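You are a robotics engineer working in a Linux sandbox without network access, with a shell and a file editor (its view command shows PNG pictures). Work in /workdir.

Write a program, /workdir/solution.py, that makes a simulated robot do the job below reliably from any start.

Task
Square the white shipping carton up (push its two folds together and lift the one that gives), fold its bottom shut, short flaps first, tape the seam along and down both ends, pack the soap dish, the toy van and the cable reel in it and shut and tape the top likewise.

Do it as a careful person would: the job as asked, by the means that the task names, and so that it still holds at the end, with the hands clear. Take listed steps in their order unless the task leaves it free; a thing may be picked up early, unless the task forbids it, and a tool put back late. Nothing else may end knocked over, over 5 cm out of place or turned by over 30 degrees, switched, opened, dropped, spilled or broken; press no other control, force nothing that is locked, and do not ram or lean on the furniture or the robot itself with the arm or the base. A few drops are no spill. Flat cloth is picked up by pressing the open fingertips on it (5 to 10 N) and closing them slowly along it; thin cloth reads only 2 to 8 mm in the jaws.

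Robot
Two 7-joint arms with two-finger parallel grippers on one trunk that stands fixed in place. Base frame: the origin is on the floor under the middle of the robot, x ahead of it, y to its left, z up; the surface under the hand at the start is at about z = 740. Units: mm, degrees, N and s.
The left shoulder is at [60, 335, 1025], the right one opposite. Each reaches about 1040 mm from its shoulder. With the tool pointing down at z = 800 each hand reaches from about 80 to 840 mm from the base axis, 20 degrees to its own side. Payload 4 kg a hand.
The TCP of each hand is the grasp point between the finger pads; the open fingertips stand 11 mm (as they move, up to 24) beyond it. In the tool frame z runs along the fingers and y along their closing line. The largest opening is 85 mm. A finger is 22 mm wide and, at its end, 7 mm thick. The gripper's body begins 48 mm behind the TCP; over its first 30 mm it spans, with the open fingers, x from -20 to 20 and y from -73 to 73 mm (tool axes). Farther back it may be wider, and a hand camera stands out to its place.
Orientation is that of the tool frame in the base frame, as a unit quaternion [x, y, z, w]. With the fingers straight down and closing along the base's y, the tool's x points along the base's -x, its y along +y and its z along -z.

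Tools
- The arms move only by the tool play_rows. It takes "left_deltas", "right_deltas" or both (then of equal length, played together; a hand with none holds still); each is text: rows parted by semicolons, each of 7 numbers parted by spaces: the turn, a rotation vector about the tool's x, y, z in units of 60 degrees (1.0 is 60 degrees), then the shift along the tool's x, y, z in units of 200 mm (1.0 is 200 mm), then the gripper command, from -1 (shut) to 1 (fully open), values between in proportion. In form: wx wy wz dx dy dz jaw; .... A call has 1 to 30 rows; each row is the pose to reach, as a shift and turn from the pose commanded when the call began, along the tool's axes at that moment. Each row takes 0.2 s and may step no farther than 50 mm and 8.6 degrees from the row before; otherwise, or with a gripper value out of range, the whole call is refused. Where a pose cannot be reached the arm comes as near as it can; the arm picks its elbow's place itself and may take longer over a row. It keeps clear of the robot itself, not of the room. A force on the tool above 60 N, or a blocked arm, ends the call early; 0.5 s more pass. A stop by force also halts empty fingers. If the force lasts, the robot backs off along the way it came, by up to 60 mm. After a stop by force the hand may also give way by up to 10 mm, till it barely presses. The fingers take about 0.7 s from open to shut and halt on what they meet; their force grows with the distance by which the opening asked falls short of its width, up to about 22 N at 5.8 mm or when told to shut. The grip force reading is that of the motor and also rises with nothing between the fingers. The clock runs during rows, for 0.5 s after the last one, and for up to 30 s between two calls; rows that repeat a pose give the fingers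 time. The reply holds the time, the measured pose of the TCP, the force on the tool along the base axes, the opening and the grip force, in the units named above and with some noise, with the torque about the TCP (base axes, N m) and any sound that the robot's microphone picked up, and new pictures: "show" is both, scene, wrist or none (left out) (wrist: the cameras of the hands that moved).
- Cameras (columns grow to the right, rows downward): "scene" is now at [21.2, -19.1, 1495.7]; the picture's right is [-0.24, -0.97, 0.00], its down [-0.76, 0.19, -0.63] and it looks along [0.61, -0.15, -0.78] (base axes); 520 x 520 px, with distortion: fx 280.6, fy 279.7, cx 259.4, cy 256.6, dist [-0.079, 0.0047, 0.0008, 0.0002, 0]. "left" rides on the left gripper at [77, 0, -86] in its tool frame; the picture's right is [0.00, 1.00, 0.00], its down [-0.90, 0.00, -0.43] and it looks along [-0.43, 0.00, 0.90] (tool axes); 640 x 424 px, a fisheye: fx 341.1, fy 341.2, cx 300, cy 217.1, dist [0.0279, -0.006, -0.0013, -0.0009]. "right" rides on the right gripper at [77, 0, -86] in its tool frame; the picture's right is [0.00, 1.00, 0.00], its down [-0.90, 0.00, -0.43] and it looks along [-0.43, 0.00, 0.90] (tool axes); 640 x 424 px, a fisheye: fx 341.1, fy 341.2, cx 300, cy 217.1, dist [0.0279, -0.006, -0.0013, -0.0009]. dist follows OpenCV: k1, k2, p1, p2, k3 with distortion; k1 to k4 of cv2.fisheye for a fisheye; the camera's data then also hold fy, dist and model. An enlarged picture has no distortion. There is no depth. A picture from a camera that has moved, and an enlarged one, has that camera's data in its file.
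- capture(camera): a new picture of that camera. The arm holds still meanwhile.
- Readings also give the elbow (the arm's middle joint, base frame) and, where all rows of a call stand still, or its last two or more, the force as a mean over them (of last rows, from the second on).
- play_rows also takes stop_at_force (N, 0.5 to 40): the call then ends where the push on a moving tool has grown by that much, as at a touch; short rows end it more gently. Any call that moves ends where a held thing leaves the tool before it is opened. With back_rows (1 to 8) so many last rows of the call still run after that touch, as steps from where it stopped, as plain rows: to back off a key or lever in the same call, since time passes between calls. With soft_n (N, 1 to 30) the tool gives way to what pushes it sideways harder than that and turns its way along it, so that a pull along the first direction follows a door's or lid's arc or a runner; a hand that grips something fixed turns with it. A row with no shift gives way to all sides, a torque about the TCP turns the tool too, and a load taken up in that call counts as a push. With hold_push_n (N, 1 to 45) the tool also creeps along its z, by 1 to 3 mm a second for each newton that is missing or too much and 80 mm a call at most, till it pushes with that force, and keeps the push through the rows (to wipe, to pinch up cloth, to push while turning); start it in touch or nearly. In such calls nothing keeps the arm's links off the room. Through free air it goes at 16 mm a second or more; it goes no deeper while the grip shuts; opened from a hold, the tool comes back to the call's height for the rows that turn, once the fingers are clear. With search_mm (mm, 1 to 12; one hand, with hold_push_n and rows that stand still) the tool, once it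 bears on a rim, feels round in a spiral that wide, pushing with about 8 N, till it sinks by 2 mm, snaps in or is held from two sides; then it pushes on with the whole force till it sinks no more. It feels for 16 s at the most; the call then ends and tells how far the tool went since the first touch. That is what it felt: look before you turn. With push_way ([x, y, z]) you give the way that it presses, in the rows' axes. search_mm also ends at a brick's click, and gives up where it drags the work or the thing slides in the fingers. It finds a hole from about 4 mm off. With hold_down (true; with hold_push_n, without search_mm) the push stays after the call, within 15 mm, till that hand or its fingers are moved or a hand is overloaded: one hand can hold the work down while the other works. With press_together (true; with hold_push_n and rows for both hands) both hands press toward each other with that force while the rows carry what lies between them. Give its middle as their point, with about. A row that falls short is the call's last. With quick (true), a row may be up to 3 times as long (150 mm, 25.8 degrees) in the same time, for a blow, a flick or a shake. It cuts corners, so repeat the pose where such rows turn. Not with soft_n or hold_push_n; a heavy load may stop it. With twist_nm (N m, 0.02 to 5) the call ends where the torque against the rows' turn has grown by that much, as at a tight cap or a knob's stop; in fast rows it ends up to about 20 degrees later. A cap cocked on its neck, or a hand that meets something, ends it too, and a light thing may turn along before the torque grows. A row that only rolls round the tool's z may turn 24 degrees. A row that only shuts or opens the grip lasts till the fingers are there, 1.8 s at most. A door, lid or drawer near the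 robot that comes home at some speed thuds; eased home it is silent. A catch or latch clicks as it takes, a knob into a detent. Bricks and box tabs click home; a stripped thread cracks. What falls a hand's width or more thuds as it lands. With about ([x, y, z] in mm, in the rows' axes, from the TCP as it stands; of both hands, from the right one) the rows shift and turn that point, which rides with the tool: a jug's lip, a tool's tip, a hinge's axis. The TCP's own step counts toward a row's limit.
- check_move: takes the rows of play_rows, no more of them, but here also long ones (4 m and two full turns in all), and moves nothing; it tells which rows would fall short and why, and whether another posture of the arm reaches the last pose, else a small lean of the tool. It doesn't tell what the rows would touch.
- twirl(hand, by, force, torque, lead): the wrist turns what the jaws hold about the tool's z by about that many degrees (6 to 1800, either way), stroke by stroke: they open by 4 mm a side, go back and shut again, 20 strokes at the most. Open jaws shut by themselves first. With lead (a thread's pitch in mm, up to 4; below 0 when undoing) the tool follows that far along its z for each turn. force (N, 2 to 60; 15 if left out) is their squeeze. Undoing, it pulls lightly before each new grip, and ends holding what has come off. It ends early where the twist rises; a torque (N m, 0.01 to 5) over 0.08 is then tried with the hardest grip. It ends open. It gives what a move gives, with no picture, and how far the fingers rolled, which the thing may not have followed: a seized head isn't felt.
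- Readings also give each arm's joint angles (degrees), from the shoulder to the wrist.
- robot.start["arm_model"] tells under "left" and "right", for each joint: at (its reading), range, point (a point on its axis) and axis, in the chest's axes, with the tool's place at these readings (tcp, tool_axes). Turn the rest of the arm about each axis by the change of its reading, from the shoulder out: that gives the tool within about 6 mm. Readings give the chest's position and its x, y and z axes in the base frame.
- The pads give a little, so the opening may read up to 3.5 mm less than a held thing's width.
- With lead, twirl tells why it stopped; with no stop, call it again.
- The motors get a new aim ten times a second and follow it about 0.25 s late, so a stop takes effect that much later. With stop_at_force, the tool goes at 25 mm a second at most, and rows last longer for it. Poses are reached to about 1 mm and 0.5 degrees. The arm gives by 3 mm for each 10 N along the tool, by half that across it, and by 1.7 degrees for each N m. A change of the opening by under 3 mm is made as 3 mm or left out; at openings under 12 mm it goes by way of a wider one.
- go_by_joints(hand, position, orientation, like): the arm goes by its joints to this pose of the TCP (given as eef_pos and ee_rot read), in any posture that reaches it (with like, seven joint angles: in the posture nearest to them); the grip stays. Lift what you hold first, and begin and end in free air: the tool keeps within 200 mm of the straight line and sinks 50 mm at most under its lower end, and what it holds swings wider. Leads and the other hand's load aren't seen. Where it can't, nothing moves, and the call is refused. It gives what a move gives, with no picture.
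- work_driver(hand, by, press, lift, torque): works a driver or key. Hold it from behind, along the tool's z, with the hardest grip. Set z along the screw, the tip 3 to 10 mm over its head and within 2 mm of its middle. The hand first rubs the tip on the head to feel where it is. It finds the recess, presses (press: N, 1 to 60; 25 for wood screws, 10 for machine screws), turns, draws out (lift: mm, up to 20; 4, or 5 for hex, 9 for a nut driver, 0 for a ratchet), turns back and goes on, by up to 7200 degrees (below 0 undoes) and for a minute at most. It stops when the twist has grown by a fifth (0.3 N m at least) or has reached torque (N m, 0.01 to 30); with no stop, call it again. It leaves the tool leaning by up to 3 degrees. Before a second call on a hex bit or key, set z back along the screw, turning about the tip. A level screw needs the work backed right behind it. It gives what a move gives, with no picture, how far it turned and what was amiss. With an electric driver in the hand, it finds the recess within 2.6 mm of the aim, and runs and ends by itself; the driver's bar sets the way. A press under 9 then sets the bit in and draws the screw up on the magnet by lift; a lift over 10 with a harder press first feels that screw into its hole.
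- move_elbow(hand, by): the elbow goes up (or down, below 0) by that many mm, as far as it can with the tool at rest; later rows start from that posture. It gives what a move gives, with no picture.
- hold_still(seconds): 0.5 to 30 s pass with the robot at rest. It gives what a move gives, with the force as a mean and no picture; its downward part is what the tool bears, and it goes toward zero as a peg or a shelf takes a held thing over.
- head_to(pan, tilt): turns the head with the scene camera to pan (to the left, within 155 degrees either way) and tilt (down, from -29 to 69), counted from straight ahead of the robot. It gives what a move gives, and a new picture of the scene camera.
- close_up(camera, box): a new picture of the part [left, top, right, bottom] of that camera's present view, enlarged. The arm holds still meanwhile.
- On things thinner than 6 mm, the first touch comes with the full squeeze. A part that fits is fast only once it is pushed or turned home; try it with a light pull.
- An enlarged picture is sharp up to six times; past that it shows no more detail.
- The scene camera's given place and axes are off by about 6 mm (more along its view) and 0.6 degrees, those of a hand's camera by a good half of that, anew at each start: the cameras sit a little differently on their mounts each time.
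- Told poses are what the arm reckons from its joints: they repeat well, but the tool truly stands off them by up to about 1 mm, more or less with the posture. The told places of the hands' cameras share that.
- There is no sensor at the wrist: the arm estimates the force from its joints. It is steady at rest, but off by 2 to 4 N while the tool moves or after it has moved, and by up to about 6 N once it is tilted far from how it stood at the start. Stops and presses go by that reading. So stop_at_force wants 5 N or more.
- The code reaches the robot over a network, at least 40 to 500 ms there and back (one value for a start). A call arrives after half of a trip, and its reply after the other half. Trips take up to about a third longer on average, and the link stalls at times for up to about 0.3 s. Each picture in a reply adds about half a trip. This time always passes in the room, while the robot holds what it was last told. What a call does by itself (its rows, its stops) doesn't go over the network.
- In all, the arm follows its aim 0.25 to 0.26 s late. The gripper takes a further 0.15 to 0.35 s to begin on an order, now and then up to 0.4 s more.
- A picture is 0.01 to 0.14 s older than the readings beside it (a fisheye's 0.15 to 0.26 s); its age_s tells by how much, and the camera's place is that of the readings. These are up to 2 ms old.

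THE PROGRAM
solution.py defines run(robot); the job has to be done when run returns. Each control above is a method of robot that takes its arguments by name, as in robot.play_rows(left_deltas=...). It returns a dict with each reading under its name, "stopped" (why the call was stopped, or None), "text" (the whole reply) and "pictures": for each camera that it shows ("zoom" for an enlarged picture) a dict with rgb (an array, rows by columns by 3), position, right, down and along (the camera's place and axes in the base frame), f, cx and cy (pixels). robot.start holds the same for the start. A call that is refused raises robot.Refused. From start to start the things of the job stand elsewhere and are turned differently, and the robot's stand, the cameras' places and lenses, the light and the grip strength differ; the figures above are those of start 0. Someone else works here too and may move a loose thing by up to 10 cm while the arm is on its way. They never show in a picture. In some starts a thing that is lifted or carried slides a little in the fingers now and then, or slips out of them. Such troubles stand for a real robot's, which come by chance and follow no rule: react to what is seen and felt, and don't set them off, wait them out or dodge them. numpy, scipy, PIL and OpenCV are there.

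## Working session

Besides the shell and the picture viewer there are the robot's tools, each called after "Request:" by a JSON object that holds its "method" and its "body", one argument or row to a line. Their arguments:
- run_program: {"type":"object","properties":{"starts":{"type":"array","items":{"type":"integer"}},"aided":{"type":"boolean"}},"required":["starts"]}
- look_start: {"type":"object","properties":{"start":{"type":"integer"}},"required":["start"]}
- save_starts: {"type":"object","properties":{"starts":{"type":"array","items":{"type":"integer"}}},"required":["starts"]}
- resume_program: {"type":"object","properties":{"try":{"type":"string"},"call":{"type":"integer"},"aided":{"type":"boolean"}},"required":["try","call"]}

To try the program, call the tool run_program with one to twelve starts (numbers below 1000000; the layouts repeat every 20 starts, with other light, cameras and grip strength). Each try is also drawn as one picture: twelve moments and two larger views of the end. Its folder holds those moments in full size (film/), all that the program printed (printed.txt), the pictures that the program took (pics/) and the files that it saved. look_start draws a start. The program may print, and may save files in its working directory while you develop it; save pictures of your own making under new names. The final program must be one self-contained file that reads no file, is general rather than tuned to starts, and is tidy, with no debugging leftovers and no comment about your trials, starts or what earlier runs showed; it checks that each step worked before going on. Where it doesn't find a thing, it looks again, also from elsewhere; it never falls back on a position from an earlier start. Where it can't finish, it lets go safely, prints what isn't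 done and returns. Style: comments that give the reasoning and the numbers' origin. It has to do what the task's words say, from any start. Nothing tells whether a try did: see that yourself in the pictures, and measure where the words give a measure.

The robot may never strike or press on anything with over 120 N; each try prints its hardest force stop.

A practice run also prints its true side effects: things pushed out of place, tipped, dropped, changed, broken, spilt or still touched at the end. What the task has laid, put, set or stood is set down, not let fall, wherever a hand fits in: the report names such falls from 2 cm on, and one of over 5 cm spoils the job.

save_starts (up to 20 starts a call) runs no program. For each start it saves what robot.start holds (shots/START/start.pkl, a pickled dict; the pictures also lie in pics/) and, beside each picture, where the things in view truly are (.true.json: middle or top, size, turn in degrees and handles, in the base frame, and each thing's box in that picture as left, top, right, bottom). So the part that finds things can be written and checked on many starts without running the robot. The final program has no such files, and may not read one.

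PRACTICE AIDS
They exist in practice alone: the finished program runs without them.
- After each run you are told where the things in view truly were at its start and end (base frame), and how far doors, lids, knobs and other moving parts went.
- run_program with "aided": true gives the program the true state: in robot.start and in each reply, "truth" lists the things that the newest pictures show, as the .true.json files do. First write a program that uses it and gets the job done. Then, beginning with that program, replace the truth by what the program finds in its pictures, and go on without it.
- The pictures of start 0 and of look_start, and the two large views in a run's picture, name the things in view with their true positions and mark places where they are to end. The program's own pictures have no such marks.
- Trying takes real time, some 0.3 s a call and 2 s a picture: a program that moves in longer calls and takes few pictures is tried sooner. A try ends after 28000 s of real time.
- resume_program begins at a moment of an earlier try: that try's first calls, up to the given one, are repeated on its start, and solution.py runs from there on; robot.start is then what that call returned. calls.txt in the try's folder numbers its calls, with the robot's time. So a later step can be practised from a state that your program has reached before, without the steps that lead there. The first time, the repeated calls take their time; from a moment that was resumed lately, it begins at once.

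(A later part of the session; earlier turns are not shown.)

Request:
{"method": "run_program", "body": {
  "starts": [40,41,46,47,48,50,52,53,56,57,58,59],
  "aided": true
}}

```text
start 40: the program ran to its end; ended at 892 s after 449 calls; force stops 0; side effects: none; picture: runs/049_start40/film.png
truly, at the start (base frame, mm): soap dish middle [538.0, -370.0, 760.0], turned -170.0 degrees; white shipping carton inside top [429.0, 131.0, 813.0], turned -89.0 degrees; toy van middle [523.0, -286.0, 767.0], turned -170.0 degrees; cable reel middle [510.0, -212.0, 764.0], turned -170.0 degrees; white shipping carton left wall middle [473.0, 162.0, 748.0], turned to 2.0 degrees (shut 90.0, open 0.0); white shipping carton left bottom flap middle [390.0, 160.0, 748.0], turned to 0.0 degrees (shut 90.0, open 0.0); white shipping carton front bottom flap middle [387.0, 130.0, 742.0], turned to 0.0 degrees (shut 90.0, open 0.0); white shipping carton left top flap middle [555.0, 164.0, 748.0], turned to 0.0 degrees (shut 90.0, open 0.0); white shipping carton back wall middle [476.0, -8.0, 751.0], turned to 178.0 degrees (shut 90.0, open 0.0); white shipping carton front top flap middle [560.0, 134.0, 742.0], turned to 0.0 degrees (shut 90.0, open 0.0); white shipping carton back bottom flap middle [390.0, -10.0, 751.0], turned to 0.0 degrees (shut 90.0, open 0.0); white shipping carton back top flap middle [563.0, -6.0, 751.0], turned to 0.0 degrees (shut 90.0, open 0.0); blue tape gun middle [515.0, 356.0, 769.0], turned 11.0 degrees; picking board middle [523.0, -286.0, 744.0], turned -170.0 degrees
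truly, at the end (base frame, mm): white shipping carton middle [469.0, 11.0, 792.0], turned -139.0 degrees; blue tape gun middle [517.0, 355.0, 769.0], turned 11.0 degrees; white shipping carton left top flap middle [470.0, 106.0, 839.0], turned to 90.0 degrees (shut 90.0, open 0.0); white shipping carton back top flap middle [394.0, 88.0, 843.0], turned to 90.3 degrees (shut 90.0, open 0.0); picking board middle [523.0, -286.0, 744.0], turned -170.0 degrees
truly, parts that move: white shipping carton left wall turns from 90 (shut) to 0 (open) degrees: 2 at the start, 2 to 135 on the way, 87.7 at the end; white shipping carton left bottom flap turns from 90 (shut) to 0 (open) degrees: 0 at the start, 0 to 147.3 on the way, 89.7 at the end; white shipping carton front bottom flap turns from 90 (shut) to 0 (open) degrees: 0 at the start, 0 to 90.4 on the way, 90.2 at the end; white shipping carton left top flap turns from 90 (shut) to 0 (open) degrees: 0 at the start, 0 to 147.2 on the way, 90 at the end; white shipping carton back wall turns from 90 (shut) to 0 (open) degrees: 178 at the start, 45 to 178 on the way, 92.3 at the end; white shipping carton front top flap turns from 90 (shut) to 0 (open) degrees: 0 at the start, -75.4 to 90.4 on the way, 90.3 at the end; white shipping carton back bottom flap turns from 90 (shut) to 0 (open) degrees: 0 at the start, 0 to 90.5 on the way, 90.2 at the end; white shipping carton back top flap turns from 90 (shut) to 0 (open) degrees: 0 at the start, -73.6 to 90.3 on the way, 90.3 at the end
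Trouble: the long flaps did not both lie flat
END t892

start 41: the program ran to its end; ended at 801 s after 493 calls; force stops 0; side effects: order gun on the floor; picture: runs/049_start41/film.png
truly, at the start (base frame, mm): soap dish middle [546.0, -283.0, 760.0], turned -121.0 degrees; white shipping carton inside top [341.0, 153.0, 813.0], turned -91.0 degrees; toy van middle [473.0, -239.0, 767.0], turned -121.0 degrees; cable reel middle [409.0, -201.0, 764.0], turned -121.0 degrees; white shipping carton left top flap middle [469.0, 181.0, 748.0], turned to 0.0 degrees (shut 90.0, open 0.0); white shipping carton front top flap middle [472.0, 151.0, 742.0], turned to 0.0 degrees (shut 90.0, open 0.0); white shipping carton left wall middle [386.0, 183.0, 748.0], turned to 2.0 degrees (shut 90.0, open 0.0); picking board middle [473.0, -239.0, 744.0], turned -121.0 degrees; carton leaflet middle [765.0, 146.0, 873.0], turned -83.0 degrees; white shipping carton left bottom flap middle [304.0, 184.0, 748.0], turned to 0.0 degrees (shut 90.0, open 0.0); blue tape gun middle [447.0, 439.0, 769.0], turned -6.0 degrees; white shipping carton back top flap middle [469.0, 11.0, 751.0], turned to 0.0 degrees (shut 90.0, open 0.0); white shipping carton front bottom flap middle [299.0, 154.0, 742.0], turned to 0.0 degrees (shut 90.0, open 0.0); white shipping carton back wall middle [382.0, 13.0, 751.0], turned to 178.0 degrees (shut 90.0, open 0.0); white shipping carton right wall middle [382.0, -18.0, 744.0], turned to 2.0 degrees (shut 90.0, open 0.0); white shipping carton right bottom flap middle [299.0, -16.0, 744.0], turned to -0.0 degrees (shut 90.0, open 0.0)
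truly, at the end (base frame, mm): white shipping carton middle [635.0, -211.0, 907.0], turned -175.0 degrees; soap dish middle [546.0, -284.0, 760.0], turned -121.0 degrees; white shipping carton inside top [625.0, -261.0, 840.0], turned -175.0 degrees; toy van middle [473.0, -240.0, 767.0], turned -121.0 degrees; cable reel middle [409.0, -201.0, 764.0], turned -121.0 degrees; white shipping carton right wall middle [518.0, -226.0, 859.0], turned to 87.3 degrees (shut 90.0, open 0.0); white shipping carton right bottom flap middle [557.0, -268.0, 853.0], turned to 91.5 degrees (shut 90.0, open 0.0); white shipping carton front bottom flap middle [633.0, -264.0, 875.0], turned to 90.3 degrees (shut 90.0, open 0.0); white shipping carton right top flap middle [510.0, -144.0, 854.0], turned to 0.9 degrees (shut 90.0, open 0.0); white shipping carton back bottom flap middle [612.0, -270.0, 806.0], turned to 90.4 degrees (shut 90.0, open 0.0); white shipping carton front top flap middle [626.0, -125.0, 901.0], turned to 0.1 degrees (shut 90.0, open 0.0); picking board middle [473.0, -240.0, 744.0], turned -121.0 degrees
truly, parts that move: white shipping carton left top flap turns from 90 (shut) to 0 (open) degrees: 0 at the start, 0 to 0 on the way, -0 at the end; white shipping carton front top flap turns from 90 (shut) to 0 (open) degrees: 0 at the start, 0 to 1.4 on the way, 0.1 at the end; white shipping carton left wall turns from 90 (shut) to 0 (open) degrees: 2 at the start, 2 to 135 on the way, 87.3 at the end; white shipping carton left bottom flap turns from 90 (shut) to 0 (open) degrees: 0 at the start, 0 to 148.4 on the way, 90.4 at the end; white shipping carton back top flap turns from 90 (shut) to 0 (open) degrees: 0 at the start, -0.2 to 1.3 on the way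, 1.2 at the end; white shipping carton front bottom flap turns from 90 (shut) to 0 (open) degrees: 0 at the start, 0 to 90.4 on the way, 90.3 at the end; white shipping carton back wall turns from 90 (shut) to 0 (open) degrees: 178 at the start, 45 to 178 on the way, 92.7 at the end; white shipping carton right wall turns from 90 (shut) to 0 (open) degrees: 2 at the start, 2 to 135 on the way, 87.3 at the end
Trouble: the carton does not stay in one place
Trouble: left hand out of reach, approached as far as the arm can: row 12 (row 12: joint 6 at its end (1 is at the shoulder); short by 28.0 mm and 0.0 degrees)
Trouble: left hand out of reach, approached as far as the arm can: row 12 (row 12: joint 6 at its end (1 is at the shoulder); short by 35.0 mm and 0.0 degrees)
Trouble: left hand out of reach, approached as far as the arm can: row 13 (row 13: joint 6 at its end (1 is at the shoulder); short by 43.0 mm and 0.0 degrees)
Trouble: left hand out of reach, approached as far as the arm can: row 12 (row 12: joint 6 at its end (1 is at the shoulder); short by 41.0 mm and 0.0 degrees)
Trouble: left hand out of reach, approached as far as the arm can: row 12 (row 12: joint 6 at its end (1 is at the shoulder); short by 26.0 mm and 0.0 degrees)
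Trouble: left hand out of reach, approached as far as the arm can: row 12 (row 12: joint 6 at its end (1 is at the shoulder); short by 39.0 mm and 0.0 degrees)
Trouble: left hand out of reach, approached as far as the arm can: row 12 (row 12: joint 6 at its end (1 is at the shoulder); short by 28.0 mm and 0.0 degrees)
FAIL 5 tape the bottom

start 46: the program ran to its end; ended at 915 s after 499 calls; force stops 0; side effects: none; picture: runs/049_start46/film.png
truly, at the start (base frame, mm): soap dish middle [435.0, -443.0, 760.0], turned 177.0 degrees; white shipping carton inside top [295.0, 20.0, 813.0], turned -93.0 degrees; toy van middle [440.0, -359.0, 767.0], turned 177.0 degrees; cable reel middle [445.0, -284.0, 764.0], turned 177.0 degrees; picking board middle [440.0, -359.0, 744.0], turned 177.0 degrees; white shipping carton left wall middle [341.0, 48.0, 748.0], turned to 2.0 degrees (shut 90.0, open 0.0); white shipping carton left top flap middle [423.0, 43.0, 748.0], turned to 0.0 degrees (shut 90.0, open 0.0); white shipping carton front top flap middle [425.0, 13.0, 742.0], turned to 0.0 degrees (shut 90.0, open 0.0); white shipping carton left bottom flap middle [259.0, 52.0, 748.0], turned to 0.0 degrees (shut 90.0, open 0.0); white shipping carton front bottom flap middle [253.0, 22.0, 742.0], turned to 0.0 degrees (shut 90.0, open 0.0); white shipping carton back wall middle [332.0, -122.0, 751.0], turned to 178.0 degrees (shut 90.0, open 0.0); white shipping carton back top flap middle [418.0, -127.0, 751.0], turned to 0.0 degrees (shut 90.0, open 0.0); white shipping carton back bottom flap middle [246.0, -117.0, 751.0], turned to 0.0 degrees (shut 90.0, open 0.0); white shipping carton right wall middle [330.0, -152.0,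 744.0], turned to 2.0 degrees (shut 90.0, open 0.0); white shipping carton right top flap middle [413.0, -156.0, 744.0], turned to -0.0 degrees (shut 90.0, open 0.0); white shipping carton right bottom flap middle [248.0, -148.0, 744.0], turned to -0.0 degrees (shut 90.0, open 0.0)
truly, at the end (base frame, mm): white shipping carton middle [452.0, 11.0, 792.0], turned -138.0 degrees; blue tape gun middle [458.0, 352.0, 769.0], turned -6.0 degrees; picking board middle [440.0, -359.0, 744.0], turned 177.0 degrees; white shipping carton left top flap middle [452.0, 107.0, 839.0], turned to 90.1 degrees (shut 90.0, open 0.0); white shipping carton back top flap middle [376.0, 88.0, 843.0], turned to 90.3 degrees (shut 90.0, open 0.0)
truly, parts that move: white shipping carton left wall turns from 90 (shut) to 0 (open) degrees: 2 at the start, 2 to 135 on the way, 88.3 at the end; white shipping carton left top flap turns from 90 (shut) to 0 (open) degrees: 0 at the start, 0 to 148.1 on the way, 90.1 at the end; white shipping carton front top flap turns from 90 (shut) to 0 (open) degrees: 0 at the start, -75.5 to 90.4 on the way, 90.3 at the end; white shipping carton left bottom flap turns from 90 (shut) to 0 (open) degrees: 0 at the start, 0 to 159.7 on the way, 89.7 at the end; white shipping carton front bottom flap turns from 90 (shut) to 0 (open) degrees: 0 at the start, 0 to 90.4 on the way, 90.1 at the end; white shipping carton back wall turns from 90 (shut) to 0 (open) degrees: 178 at the start, 45 to 178 on the way, 91.7 at the end; white shipping carton back top flap turns from 90 (shut) to 0 (open) degrees: 0 at the start, -75 to 90.3 on the way, 90.3 at the end; white shipping carton back bottom flap turns from 90 (shut) to 0 (open) degrees: 0 at the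 start, 0 to 90.4 on the way, 90.1 at the end
Trouble: stopped in row 18 (right hand): the held thing left the tool; the commanded pose is now the measured one
Trouble: stopped in row 12 (right hand): the held thing left the tool; the commanded pose is now the measured one
END t915

start 47: the program ran to its end; ended at 905 s after 437 calls; force stops 0; side effects: none; picture: runs/049_start47/film.png
truly, at the start (base frame, mm): soap dish middle [660.0, -284.0, 760.0], turned -121.0 degrees; white shipping carton inside top [370.0, 229.0, 813.0], turned -97.0 degrees; toy van middle [588.0, -239.0, 767.0], turned -121.0 degrees; cable reel middle [524.0, -200.0, 764.0], turned -121.0 degrees; white shipping carton left top flap middle [500.0, 243.0, 748.0], turned to 0.0 degrees (shut 90.0, open 0.0); white shipping carton front top flap middle [500.0, 213.0, 742.0], turned to 0.0 degrees (shut 90.0, open 0.0); carton leaflet middle [729.0, 164.0, 873.0], turned -89.0 degrees; white shipping carton left wall middle [418.0, 253.0, 748.0], turned to 2.0 degrees (shut 90.0, open 0.0); picking board middle [588.0, -239.0, 744.0], turned -121.0 degrees; blue tape gun middle [491.0, 495.0, 769.0], turned 9.0 degrees; white shipping carton right top flap middle [475.0, 44.0, 744.0], turned to -0.0 degrees (shut 90.0, open 0.0); white shipping carton left bottom flap middle [337.0, 263.0, 748.0], turned to 0.0 degrees (shut 90.0, open 0.0); white shipping carton back top flap middle [483.0, 74.0, 751.0], turned to 0.0 degrees (shut 90.0, open 0.0); white shipping carton front bottom flap middle [329.0, 234.0, 742.0], turned to 0.0 degrees (shut 90.0, open 0.0); white shipping carton right wall middle [394.0, 54.0, 744.0], turned to 2.0 degrees (shut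 90.0, open 0.0); white shipping carton back wall middle [397.0, 84.0, 751.0], turned to 178.0 degrees (shut 90.0, open 0.0)
truly, at the end (base frame, mm): white shipping carton middle [460.0, 12.0, 792.0], turned -138.0 degrees; blue tape gun middle [492.0, 493.0, 769.0], turned 9.0 degrees; white shipping carton left top flap middle [460.0, 106.0, 839.0], turned to 90.0 degrees (shut 90.0, open 0.0); white shipping carton back top flap middle [384.0, 88.0, 843.0], turned to 90.3 degrees (shut 90.0, open 0.0)
truly, parts that move: white shipping carton left top flap turns from 90 (shut) to 0 (open) degrees: 0 at the start, 0 to 148.2 on the way, 90 at the end; white shipping carton front top flap turns from 90 (shut) to 0 (open) degrees: 0 at the start, -75 to 90.4 on the way, 90.3 at the end; white shipping carton left wall turns from 90 (shut) to 0 (open) degrees: 2 at the start, 2 to 135 on the way, 87.6 at the end; white shipping carton right top flap turns from 90 (shut) to 0 (open) degrees: -0 at the start, -0.4 to 147.7 on the way, 90.1 at the end; white shipping carton left bottom flap turns from 90 (shut) to 0 (open) degrees: 0 at the start, 0 to 150.7 on the way, 89.7 at the end; white shipping carton back top flap turns from 90 (shut) to 0 (open) degrees: 0 at the start, -73.1 to 90.3 on the way, 90.3 at the end; white shipping carton front bottom flap turns from 90 (shut) to 0 (open) degrees: 0 at the start, 0 to 90.4 on the way, 90.2 at the end; white shipping carton right wall turns from 90 (shut) to 0 (open) degrees: 2 at the start, 2 to 135 on the way, 87.6 at the end
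END t905

start 48: the program ran to its end; ended at 824 s after 419 calls; force stops 0; side effects: none; picture: runs/049_start48/film.png
truly, at the start (base frame, mm): soap dish middle [432.0, -409.0, 760.0], turned -170.0 degrees; white shipping carton inside top [395.0, 110.0, 813.0], turned -90.0 degrees; toy van middle [416.0, -326.0, 767.0], turned -170.0 degrees; cable reel middle [403.0, -252.0, 764.0], turned -170.0 degrees; picking board middle [416.0, -326.0, 744.0], turned -170.0 degrees; white shipping carton left wall middle [440.0, 140.0, 748.0], turned to 2.0 degrees (shut 90.0, open 0.0); white shipping carton left top flap middle [522.0, 140.0, 748.0], turned to 0.0 degrees (shut 90.0, open 0.0); white shipping carton left bottom flap middle [358.0, 140.0, 748.0], turned to 0.0 degrees (shut 90.0, open 0.0); white shipping carton front top flap middle [526.0, 110.0, 742.0], turned to 0.0 degrees (shut 90.0, open 0.0); white shipping carton front bottom flap middle [354.0, 110.0, 742.0], turned to 0.0 degrees (shut 90.0, open 0.0); white shipping carton back wall middle [440.0, -30.0, 751.0], turned to 178.0 degrees (shut 90.0, open 0.0); white shipping carton right wall middle [440.0, -60.0, 744.0], turned to 2.0 degrees (shut 90.0, open 0.0); white shipping carton right top flap middle [522.0, -60.0, 744.0], turned to -0.0 degrees (shut 90.0, open 0.0); white shipping carton back top flap middle [526.0, -30.0, 751.0], turned to 0.0 degrees (shut 90.0, open 0.0); white shipping carton back bottom flap middle [354.0, -30.0, 751.0], turned to 0.0 degrees (shut 90.0, open 0.0); white shipping carton right bottom flap middle [358.0, -60.0, 744.0], turned to -0.0 degrees (shut 90.0, open 0.0)
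truly, at the end (base frame, mm): white shipping carton middle [460.0, 8.0, 792.0], turned -138.0 degrees; blue tape gun middle [494.0, 360.0, 769.0], turned 1.0 degrees; picking board middle [416.0, -326.0, 744.0], turned -170.0 degrees; white shipping carton left top flap middle [460.0, 104.0, 839.0], turned to 90.1 degrees (shut 90.0, open 0.0); white shipping carton back top flap middle [384.0, 86.0, 843.0], turned to 90.3 degrees (shut 90.0, open 0.0)
truly, parts that move: white shipping carton left wall turns from 90 (shut) to 0 (open) degrees: 2 at the start, 2 to 135 on the way, 88.2 at the end; white shipping carton left top flap turns from 90 (shut) to 0 (open) degrees: 0 at the start, -0.1 to 146.5 on the way, 90.1 at the end; white shipping carton left bottom flap turns from 90 (shut) to 0 (open) degrees: 0 at the start, 0 to 156.6 on the way, 89.7 at the end; white shipping carton front top flap turns from 90 (shut) to 0 (open) degrees: 0 at the start, -75.8 to 90.4 on the way, 90.3 at the end; white shipping carton front bottom flap turns from 90 (shut) to 0 (open) degrees: 0 at the start, 0 to 90.4 on the way, 90.2 at the end; white shipping carton back wall turns from 90 (shut) to 0 (open) degrees: 178 at the start, 45 to 178 on the way, 91.8 at the end; white shipping carton right wall turns from 90 (shut) to 0 (open) degrees: 2 at the start, 2 to 135 on the way, 88.2 at the end; white shipping carton right top flap turns from 90 (shut) to 0 (open) degrees: -0 at the start, -0.4 to 147.7 on the way, 90.2 at the end
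END t824

start 50: the program ran to its end; ended at 1161 s after 558 calls; force stops 0; side effects: none; picture: runs/049_start50/film.png
truly, at the start (base frame, mm): soap dish middle [473.0, -321.0, 760.0], turned 70.0 degrees; white shipping carton inside top [370.0, 29.0, 813.0], turned -88.0 degrees; toy van middle [553.0, -350.0, 767.0], turned 70.0 degrees; cable reel middle [624.0, -375.0, 764.0], turned 70.0 degrees; white shipping carton left top flap middle [496.0, 63.0, 748.0], turned to 0.0 degrees (shut 90.0, open 0.0); white shipping carton front top flap middle [501.0, 33.0, 742.0], turned to 0.0 degrees (shut 90.0, open 0.0); white shipping carton left wall middle [413.0, 61.0, 748.0], turned to 2.0 degrees (shut 90.0, open 0.0); picking board middle [553.0, -350.0, 744.0], turned 70.0 degrees; carton leaflet middle [786.0, 23.0, 873.0], turned -89.0 degrees; blue tape gun middle [456.0, 313.0, 769.0], turned -23.0 degrees; white shipping carton back top flap middle [505.0, -107.0, 751.0], turned to 0.0 degrees (shut 90.0, open 0.0); white shipping carton left bottom flap middle [331.0, 58.0, 748.0], turned to 0.0 degrees (shut 90.0, open 0.0); white shipping carton front bottom flap middle [328.0, 28.0, 742.0], turned to 0.0 degrees (shut 90.0, open 0.0); white shipping carton back wall middle [418.0, -109.0, 751.0], turned to 178.0 degrees (shut 90.0, open 0.0); white shipping carton right top flap middle [502.0, -137.0, 744.0], turned to -0.0 degrees (shut 90.0, open 0.0); white shipping carton right wall middle [419.0, -140.0, 744.0], turned to 2.0 degrees (shut 90.0, open 0.0)
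truly, at the end (base frame, mm): white shipping carton middle [460.0, 9.0, 792.0], turned -138.0 degrees; blue tape gun middle [462.0, 310.0, 769.0], turned -23.0 degrees; white shipping carton left top flap middle [461.0, 105.0, 839.0], turned to 90.0 degrees (shut 90.0, open 0.0); white shipping carton back top flap middle [386.0, 88.0, 843.0], turned to 90.3 degrees (shut 90.0, open 0.0); picking board middle [553.0, -350.0, 744.0], turned 70.0 degrees
truly, parts that move: white shipping carton left top flap turns from 90 (shut) to 0 (open) degrees: 0 at the start, -1 to 147 on the way, 90 at the end; white shipping carton front top flap turns from 90 (shut) to 0 (open) degrees: 0 at the start, -75.4 to 90.3 on the way, 90.3 at the end; white shipping carton left wall turns from 90 (shut) to 0 (open) degrees: 2 at the start, 2 to 135 on the way, 89.2 at the end; white shipping carton back top flap turns from 90 (shut) to 0 (open) degrees: 0 at the start, -76 to 90.3 on the way, 90.3 at the end; white shipping carton left bottom flap turns from 90 (shut) to 0 (open) degrees: 0 at the start, 0 to 161.2 on the way, 89.9 at the end; white shipping carton front bottom flap turns from 90 (shut) to 0 (open) degrees: 0 at the start, 0 to 90.4 on the way, 90.2 at the end; white shipping carton back wall turns from 90 (shut) to 0 (open) degrees: 178 at the start, 45 to 178 on the way, 90.8 at the end; white shipping carton right top flap turns from 90 (shut) to 0 (open) degrees: -0 at the start, -0.1 to 147.7 on the way, 90.1 at the end
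Trouble: stopped in row 4 (right hand): the held thing left the tool; the commanded pose is now the measured one
Trouble: something is in the cable reel's way
Trouble: something is in the cable reel's way
END t1160

start 52: the program ran to its end; ended at 935 s after 446 calls; force stops 0; side effects: none; picture: runs/049_start52/film.png
truly, at the start (base frame, mm): soap dish middle [433.0, -96.0, 760.0], turned -8.0 degrees; white shipping carton inside top [326.0, 272.0, 813.0], turned -97.0 degrees; toy van middle [420.0, -180.0, 767.0], turned -8.0 degrees; cable reel middle [410.0, -254.0, 764.0], turned -8.0 degrees; white shipping carton right top flap middle [431.0, 88.0, 744.0], turned to -0.0 degrees (shut 90.0, open 0.0); picking board middle [420.0, -180.0, 744.0], turned -8.0 degrees; blue tape gun middle [417.0, 470.0, 769.0], turned 5.0 degrees; white shipping carton back top flap middle [439.0, 118.0, 751.0], turned to 0.0 degrees (shut 90.0, open 0.0); white shipping carton left top flap middle [456.0, 287.0, 748.0], turned to 0.0 degrees (shut 90.0, open 0.0); carton leaflet middle [712.0, 254.0, 873.0], turned -91.0 degrees; white shipping carton right wall middle [350.0, 98.0, 744.0], turned to 2.0 degrees (shut 90.0, open 0.0); white shipping carton front top flap middle [456.0, 257.0, 742.0], turned to 0.0 degrees (shut 90.0, open 0.0); white shipping carton back wall middle [353.0, 128.0, 751.0], turned to 178.0 degrees (shut 90.0, open 0.0); white shipping carton left wall middle [374.0, 297.0, 748.0], turned to 2.0 degrees (shut 90.0, open 0.0); white shipping carton right bottom flap middle [268.0, 108.0, 744.0], turned to -0.0 degrees (shut 90.0, open 0.0); white shipping carton back bottom flap middle [268.0, 139.0, 751.0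], turned to 0.0 degrees (shut 90.0, open 0.0)
truly, at the end (base frame, mm): white shipping carton middle [453.0, 32.0, 792.0], turned -135.0 degrees; blue tape gun middle [418.0, 472.0, 769.0], turned 6.0 degrees; white shipping carton left top flap middle [448.0, 126.0, 839.0], turned to 90.0 degrees (shut 90.0, open 0.0); white shipping carton back top flap middle [373.0, 104.0, 843.0], turned to 90.3 degrees (shut 90.0, open 0.0); white shipping carton left wall middle [473.0, 152.0, 792.0], turned to 87.2 degrees (shut 90.0, open 0.0); white shipping carton back wall middle [347.0, 129.0, 792.0], turned to 92.8 degrees (shut 90.0, open 0.0)
truly, parts that move: white shipping carton right top flap turns from 90 (shut) to 0 (open) degrees: -0 at the start, -0.6 to 147 on the way, 90.3 at the end; white shipping carton back top flap turns from 90 (shut) to 0 (open) degrees: 0 at the start, -73.2 to 90.3 on the way, 90.3 at the end; white shipping carton left top flap turns from 90 (shut) to 0 (open) degrees: 0 at the start, -0.9 to 147.9 on the way, 90 at the end; white shipping carton right wall turns from 90 (shut) to 0 (open) degrees: 2 at the start, 2 to 135 on the way, 87.2 at the end; white shipping carton front top flap turns from 90 (shut) to 0 (open) degrees: 0 at the start, -75.8 to 90.4 on the way, 90.3 at the end; white shipping carton back wall turns from 90 (shut) to 0 (open) degrees: 178 at the start, 45 to 178 on the way, 92.8 at the end; white shipping carton left wall turns from 90 (shut) to 0 (open) degrees: 2 at the start, 2 to 135 on the way, 87.2 at the end; white shipping carton right bottom flap turns from 90 (shut) to 0 (open) degrees: -0 at the start, -0 to 149.1 on the way, 89.7 at the end
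END t935

start 53: the program ran to its end; ended at 840 s after 442 calls; force stops 0; side effects: none; picture: runs/049_start53/film.png
truly, at the start (base frame, mm): soap dish middle [497.0, -267.0, 760.0], turned 39.0 degrees; white shipping carton inside top [395.0, 110.0, 813.0], turned -90.0 degrees; toy van middle [550.0, -333.0, 767.0], turned 39.0 degrees; cable reel middle [597.0, -392.0, 764.0], turned 39.0 degrees; picking board middle [550.0, -333.0, 744.0], turned 39.0 degrees; white shipping carton right wall middle [440.0, -60.0, 744.0], turned to 2.0 degrees (shut 90.0, open 0.0); white shipping carton back top flap middle [526.0, -30.0, 751.0], turned to 0.0 degrees (shut 90.0, open 0.0); white shipping carton back wall middle [440.0, -30.0, 751.0], turned to 178.0 degrees (shut 90.0, open 0.0); white shipping carton left wall middle [440.0, 140.0, 748.0], turned to 2.0 degrees (shut 90.0, open 0.0); white shipping carton right bottom flap middle [358.0, -60.0, 744.0], turned to -0.0 degrees (shut 90.0, open 0.0); white shipping carton left bottom flap middle [358.0, 140.0, 748.0], turned to 0.0 degrees (shut 90.0, open 0.0); white shipping carton left top flap middle [522.0, 140.0, 748.0], turned to 0.0 degrees (shut 90.0, open 0.0); white shipping carton back bottom flap middle [354.0, -30.0, 751.0], turned to 0.0 degrees (shut 90.0, open 0.0); white shipping carton front bottom flap middle [354.0, 110.0, 742.0], turned to 0.0 degrees (shut 90.0, open 0.0); white shipping carton front top flap middle [526.0, 110.0, 742.0], turned to 0.0 degrees (shut 90.0, open 0.0); blue tape gun middle [462.0, 319.0, 769.0], turned -6.0 degrees
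truly, at the end (base frame, mm): white shipping carton middle [462.0, 10.0, 792.0], turned -137.0 degrees; blue tape gun middle [465.0, 317.0, 769.0], turned -6.0 degrees; white shipping carton left top flap middle [461.0, 106.0, 839.0], turned to 90.3 degrees (shut 90.0, open 0.0); white shipping carton back top flap middle [386.0, 86.0, 843.0], turned to 90.3 degrees (shut 90.0, open 0.0); picking board middle [550.0, -333.0, 744.0], turned 39.0 degrees
truly, parts that move: white shipping carton right wall turns from 90 (shut) to 0 (open) degrees: 2 at the start, 2 to 135 on the way, 88.6 at the end; white shipping carton back top flap turns from 90 (shut) to 0 (open) degrees: 0 at the start, -73.9 to 90.3 on the way, 90.3 at the end; white shipping carton back wall turns from 90 (shut) to 0 (open) degrees: 178 at the start, 45 to 178 on the way, 91.4 at the end; white shipping carton left wall turns from 90 (shut) to 0 (open) degrees: 2 at the start, 2 to 135 on the way, 88.6 at the end; white shipping carton right bottom flap turns from 90 (shut) to 0 (open) degrees: -0 at the start, -0 to 140.5 on the way, 89.7 at the end; white shipping carton left bottom flap turns from 90 (shut) to 0 (open) degrees: 0 at the start, 0 to 160.6 on the way, 89.7 at the end; white shipping carton left top flap turns from 90 (shut) to 0 (open) degrees: 0 at the start, -1.3 to 149.4 on the way, 90.3 at the end; white shipping carton back bottom flap turns from 90 (shut) to 0 (open) degrees: 0 at the start, 0 to 90.4 on the way, 90.1 at the end
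END t840

start 56: the program ran to its end; ended at 833 s after 436 calls; force stops 0; side effects: none; picture: runs/049_start56/film.png
truly, at the start (base frame, mm): soap dish middle [348.0, -179.0, 760.0], turned 53.0 degrees; white shipping carton inside top [327.0, 172.0, 813.0], turned -88.0 degrees; toy van middle [416.0, -229.0, 767.0], turned 53.0 degrees; cable reel middle [477.0, -274.0, 764.0], turned 53.0 degrees; picking board middle [416.0, -229.0, 744.0], turned 53.0 degrees; white shipping carton left top flap middle [453.0, 207.0, 748.0], turned to 0.0 degrees (shut 90.0, open 0.0); white shipping carton left wall middle [370.0, 204.0, 748.0], turned to 2.0 degrees (shut 90.0, open 0.0); white shipping carton front top flap middle [458.0, 177.0, 742.0], turned to 0.0 degrees (shut 90.0, open 0.0); white shipping carton back top flap middle [463.0, 37.0, 751.0], turned to 0.0 degrees (shut 90.0, open 0.0); white shipping carton back wall middle [377.0, 34.0, 751.0], turned to 178.0 degrees (shut 90.0, open 0.0); white shipping carton left bottom flap middle [288.0, 201.0, 748.0], turned to 0.0 degrees (shut 90.0, open 0.0); white shipping carton front bottom flap middle [285.0, 171.0, 742.0], turned to 0.0 degrees (shut 90.0, open 0.0); blue tape gun middle [422.0, 373.0, 769.0], turned -5.0 degrees; carton leaflet middle [684.0, 45.0, 873.0], turned -89.0 degrees; white shipping carton right wall middle [378.0, 4.0, 744.0], turned to 2.0 degrees (shut 90.0, open 0.0); white shipping carton back bottom flap middle [291.0, 31.0, 751.0], turned to 0.0 degrees (shut 90.0, open 0.0)
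truly, at the end (base frame, mm): white shipping carton middle [443.0, 3.0, 792.0], turned -138.0 degrees; blue tape gun middle [422.0, 373.0, 769.0], turned -5.0 degrees; white shipping carton left top flap middle [443.0, 97.0, 839.0], turned to 90.0 degrees (shut 90.0, open 0.0); picking board middle [416.0, -229.0, 744.0], turned 53.0 degrees; white shipping carton back top flap middle [366.0, 79.0, 843.0], turned to 90.3 degrees (shut 90.0, open 0.0)
truly, parts that move: white shipping carton left top flap turns from 90 (shut) to 0 (open) degrees: 0 at the start, -1.5 to 146.9 on the way, 90 at the end; white shipping carton left wall turns from 90 (shut) to 0 (open) degrees: 2 at the start, 2 to 135 on the way, 87.2 at the end; white shipping carton front top flap turns from 90 (shut) to 0 (open) degrees: 0 at the start, -76.1 to 90.3 on the way, 90.3 at the end; white shipping carton back top flap turns from 90 (shut) to 0 (open) degrees: 0 at the start, -73.8 to 90.3 on the way, 90.3 at the end; white shipping carton back wall turns from 90 (shut) to 0 (open) degrees: 178 at the start, 45 to 178 on the way, 92.8 at the end; white shipping carton left bottom flap turns from 90 (shut) to 0 (open) degrees: 0 at the start, 0 to 150.3 on the way, 89.7 at the end; white shipping carton front bottom flap turns from 90 (shut) to 0 (open) degrees: 0 at the start, 0 to 90.4 on the way, 90.2 at the end; white shipping carton right wall turns from 90 (shut) to 0 (open) degrees: 2 at the start, 2 to 135 on the way, 87.2 at the end
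END t832

start 57: the program ran to its end; ended at 845 s after 438 calls; force stops 0; side effects: none; picture: runs/049_start57/film.png
truly, at the start (base frame, mm): white shipping carton middle [360.0, 245.0, 742.0], turned -90.0 degrees; soap dish middle [473.0, -66.0, 760.0], turned 6.0 degrees; white shipping carton inside top [315.0, 245.0, 813.0], turned -90.0 degrees; toy van middle [482.0, -151.0, 767.0], turned 6.0 degrees; cable reel middle [490.0, -226.0, 764.0], turned 6.0 degrees; blue tape gun middle [451.0, 530.0, 769.0], turned -8.0 degrees; picking board middle [482.0, -151.0, 744.0], turned 6.0 degrees; white shipping carton left top flap middle [442.0, 275.0, 748.0], turned to 0.0 degrees (shut 90.0, open 0.0); white shipping carton front top flap middle [446.0, 245.0, 742.0], turned to 0.0 degrees (shut 90.0, open 0.0); white shipping carton left wall middle [360.0, 275.0, 748.0], turned to 2.0 degrees (shut 90.0, open 0.0); white shipping carton back top flap middle [446.0, 105.0, 751.0], turned to 0.0 degrees (shut 90.0, open 0.0); white shipping carton right wall middle [360.0, 75.0, 744.0], turned to 2.0 degrees (shut 90.0, open 0.0); white shipping carton back wall middle [360.0, 105.0, 751.0], turned to 178.0 degrees (shut 90.0, open 0.0); carton leaflet middle [708.0, 77.0, 873.0], turned -92.0 degrees; white shipping carton left bottom flap middle [278.0, 275.0, 748.0], turned to 0.0 degrees (shut 90.0, open 0.0); white shipping carton right bottom flap middle [277.0, 75.0, 744.0], turned to -0.0 degrees (shut 90.0, open 0.0)
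truly, at the end (base frame, mm): white shipping carton middle [455.0, 66.0, 792.0], turned -134.0 degrees; white shipping carton left top flap middle [448.0, 160.0, 839.0], turned to 90.0 degrees (shut 90.0, open 0.0); white shipping carton back top flap middle [373.0, 136.0, 843.0], turned to 90.3 degrees (shut 90.0, open 0.0); blue tape gun middle [452.0, 531.0, 769.0], turned -7.0 degrees; white shipping carton left wall middle [471.0, 187.0, 792.0], turned to 87.5 degrees (shut 90.0, open 0.0); white shipping carton back wall middle [347.0, 161.0, 792.0], turned to 92.5 degrees (shut 90.0, open 0.0); white shipping carton front top flap middle [429.0, 91.0, 843.0], turned to 90.3 degrees (shut 90.0, open 0.0)
truly, parts that move: white shipping carton left top flap turns from 90 (shut) to 0 (open) degrees: 0 at the start, -0.4 to 146.4 on the way, 90 at the end; white shipping carton front top flap turns from 90 (shut) to 0 (open) degrees: 0 at the start, -76.8 to 90.4 on the way, 90.3 at the end; white shipping carton left wall turns from 90 (shut) to 0 (open) degrees: 2 at the start, 2 to 135 on the way, 87.5 at the end; white shipping carton back top flap turns from 90 (shut) to 0 (open) degrees: 0 at the start, -73.6 to 90.3 on the way, 90.3 at the end; white shipping carton right wall turns from 90 (shut) to 0 (open) degrees: 2 at the start, 2 to 135 on the way, 87.5 at the end; white shipping carton back wall turns from 90 (shut) to 0 (open) degrees: 178 at the start, 45 to 178 on the way, 92.5 at the end; white shipping carton left bottom flap turns from 90 (shut) to 0 (open) degrees: 0 at the start, 0 to 148.5 on the way, 89.7 at the end; white shipping carton right bottom flap turns from 90 (shut) to 0 (open) degrees: -0 at the start, -0 to 148 on the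 way, 89.7 at the end
END t844

start 58: the program ran to its end; ended at 895 s after 424 calls; force stops 0; side effects: none; picture: runs/049_start58/film.png
truly, at the start (base frame, mm): soap dish middle [522.0, -303.0, 760.0], turned 94.0 degrees; white shipping carton inside top [375.0, 133.0, 813.0], turned -102.0 degrees; toy van middle [607.0, -297.0, 767.0], turned 94.0 degrees; cable reel middle [681.0, -292.0, 764.0], turned 94.0 degrees; white shipping carton left top flap middle [505.0, 136.0, 748.0], turned to 0.0 degrees (shut 90.0, open 0.0); white shipping carton left wall middle [425.0, 153.0, 748.0], turned to 2.0 degrees (shut 90.0, open 0.0); white shipping carton front top flap middle [503.0, 106.0, 742.0], turned to 0.0 degrees (shut 90.0, open 0.0); blue tape gun middle [476.0, 334.0, 769.0], turned -4.0 degrees; white shipping carton left bottom flap middle [344.0, 170.0, 748.0], turned to 0.0 degrees (shut 90.0, open 0.0); white shipping carton front bottom flap middle [334.0, 142.0, 742.0], turned to 0.0 degrees (shut 90.0, open 0.0); carton leaflet middle [738.0, 22.0, 873.0], turned -87.0 degrees; white shipping carton back top flap middle [474.0, -31.0, 751.0], turned to 0.0 degrees (shut 90.0, open 0.0); white shipping carton back wall middle [389.0, -13.0, 751.0], turned to 178.0 degrees (shut 90.0, open 0.0); picking board middle [607.0, -297.0, 744.0], turned 94.0 degrees; white shipping carton right top flap middle [464.0, -60.0, 744.0], turned to -0.0 degrees (shut 90.0, open 0.0); white shipping carton right wall middle [383.0, -43.0, 744.0], turned to 2.0 degrees (shut 90.0, open 0.0)
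truly, at the end (base frame, mm): white shipping carton middle [460.0, 10.0, 792.0], turned -139.0 degrees; blue tape gun middle [477.0, 332.0, 769.0], turned -4.0 degrees; white shipping carton left top flap middle [461.0, 105.0, 839.0], turned to 90.0 degrees (shut 90.0, open 0.0); white shipping carton back top flap middle [384.0, 87.0, 843.0], turned to 90.3 degrees (shut 90.0, open 0.0)
truly, parts that move: white shipping carton left top flap turns from 90 (shut) to 0 (open) degrees: 0 at the start, -1 to 148.4 on the way, 90 at the end; white shipping carton left wall turns from 90 (shut) to 0 (open) degrees: 2 at the start, 2 to 135 on the way, 87.2 at the end; white shipping carton front top flap turns from 90 (shut) to 0 (open) degrees: 0 at the start, -75.3 to 90.4 on the way, 90.3 at the end; white shipping carton left bottom flap turns from 90 (shut) to 0 (open) degrees: 0 at the start, 0 to 146.4 on the way, 89.7 at the end; white shipping carton front bottom flap turns from 90 (shut) to 0 (open) degrees: 0 at the start, 0 to 90.3 on the way, 90.2 at the end; white shipping carton back top flap turns from 90 (shut) to 0 (open) degrees: 0 at the start, -73.8 to 90.3 on the way, 90.3 at the end; white shipping carton back wall turns from 90 (shut) to 0 (open) degrees: 178 at the start, 45 to 178 on the way, 92.8 at the end; white shipping carton right top flap turns from 90 (shut) to 0 (open) degrees: -0 at the start, -0.9 to 148.2 on the way, 90.1 at the end
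END t894

start 59: the program ran to its end; ended at 916 s after 436 calls; force stops 0; side effects: none; picture: runs/049_start59/film.png
truly, at the start (base frame, mm): soap dish middle [510.0, -323.0, 760.0], turned -102.0 degrees; white shipping carton inside top [324.0, 112.0, 813.0], turned -86.0 degrees; toy van middle [427.0, -305.0, 767.0], turned -102.0 degrees; cable reel middle [353.0, -290.0, 764.0], turned -102.0 degrees; white shipping carton left top flap middle [449.0, 152.0, 748.0], turned to 0.0 degrees (shut 90.0, open 0.0); white shipping carton front top flap middle [455.0, 122.0, 742.0], turned to 0.0 degrees (shut 90.0, open 0.0); white shipping carton left wall middle [367.0, 145.0, 748.0], turned to 2.0 degrees (shut 90.0, open 0.0); blue tape gun middle [428.0, 390.0, 769.0], turned 14.0 degrees; picking board middle [427.0, -305.0, 744.0], turned -102.0 degrees; white shipping carton back top flap middle [466.0, -18.0, 751.0], turned to 0.0 degrees (shut 90.0, open 0.0); white shipping carton left bottom flap middle [284.0, 139.0, 748.0], turned to 0.0 degrees (shut 90.0, open 0.0); white shipping carton front bottom flap middle [283.0, 109.0, 742.0], turned to 0.0 degrees (shut 90.0, open 0.0); white shipping carton back wall middle [379.0, -24.0, 751.0], turned to 178.0 degrees (shut 90.0, open 0.0); carton leaflet middle [752.0, -8.0, 873.0], turned -70.0 degrees; white shipping carton right wall middle [382.0, -54.0, 744.0], turned to 2.0 degrees (shut 90.0, open 0.0); white shipping carton back bottom flap middle [293.0, -31.0, 751.0], turned to 0.0 degrees (shut 90.0, open 0.0)
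truly, at the end (base frame, mm): white shipping carton middle [451.0, 10.0, 792.0], turned -138.0 degrees; blue tape gun middle [430.0, 388.0, 769.0], turned 14.0 degrees; picking board middle [427.0, -305.0, 744.0], turned -102.0 degrees; white shipping carton left top flap middle [452.0, 106.0, 839.0], turned to 90.0 degrees (shut 90.0, open 0.0); white shipping carton back top flap middle [376.0, 88.0, 843.0], turned to 90.3 degrees (shut 90.0, open 0.0)
truly, parts that move: white shipping carton left top flap turns from 90 (shut) to 0 (open) degrees: 0 at the start, 0 to 147.4 on the way, 90 at the end; white shipping carton front top flap turns from 90 (shut) to 0 (open) degrees: 0 at the start, -75.3 to 90.3 on the way, 90.3 at the end; white shipping carton left wall turns from 90 (shut) to 0 (open) degrees: 2 at the start, 2 to 135 on the way, 88.5 at the end; white shipping carton back top flap turns from 90 (shut) to 0 (open) degrees: 0 at the start, -74.1 to 90.3 on the way, 90.3 at the end; white shipping carton left bottom flap turns from 90 (shut) to 0 (open) degrees: 0 at the start, 0 to 154.1 on the way, 89.7 at the end; white shipping carton front bottom flap turns from 90 (shut) to 0 (open) degrees: 0 at the start, 0 to 90.5 on the way, 90.2 at the end; white shipping carton back wall turns from 90 (shut) to 0 (open) degrees: 178 at the start, 45 to 178 on the way, 91.5 at the end; white shipping carton right wall turns from 90 (shut) to 0 (open) degrees: 2 at the start, 2 to 135 on the way, 88.5 at the end
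END t916
```

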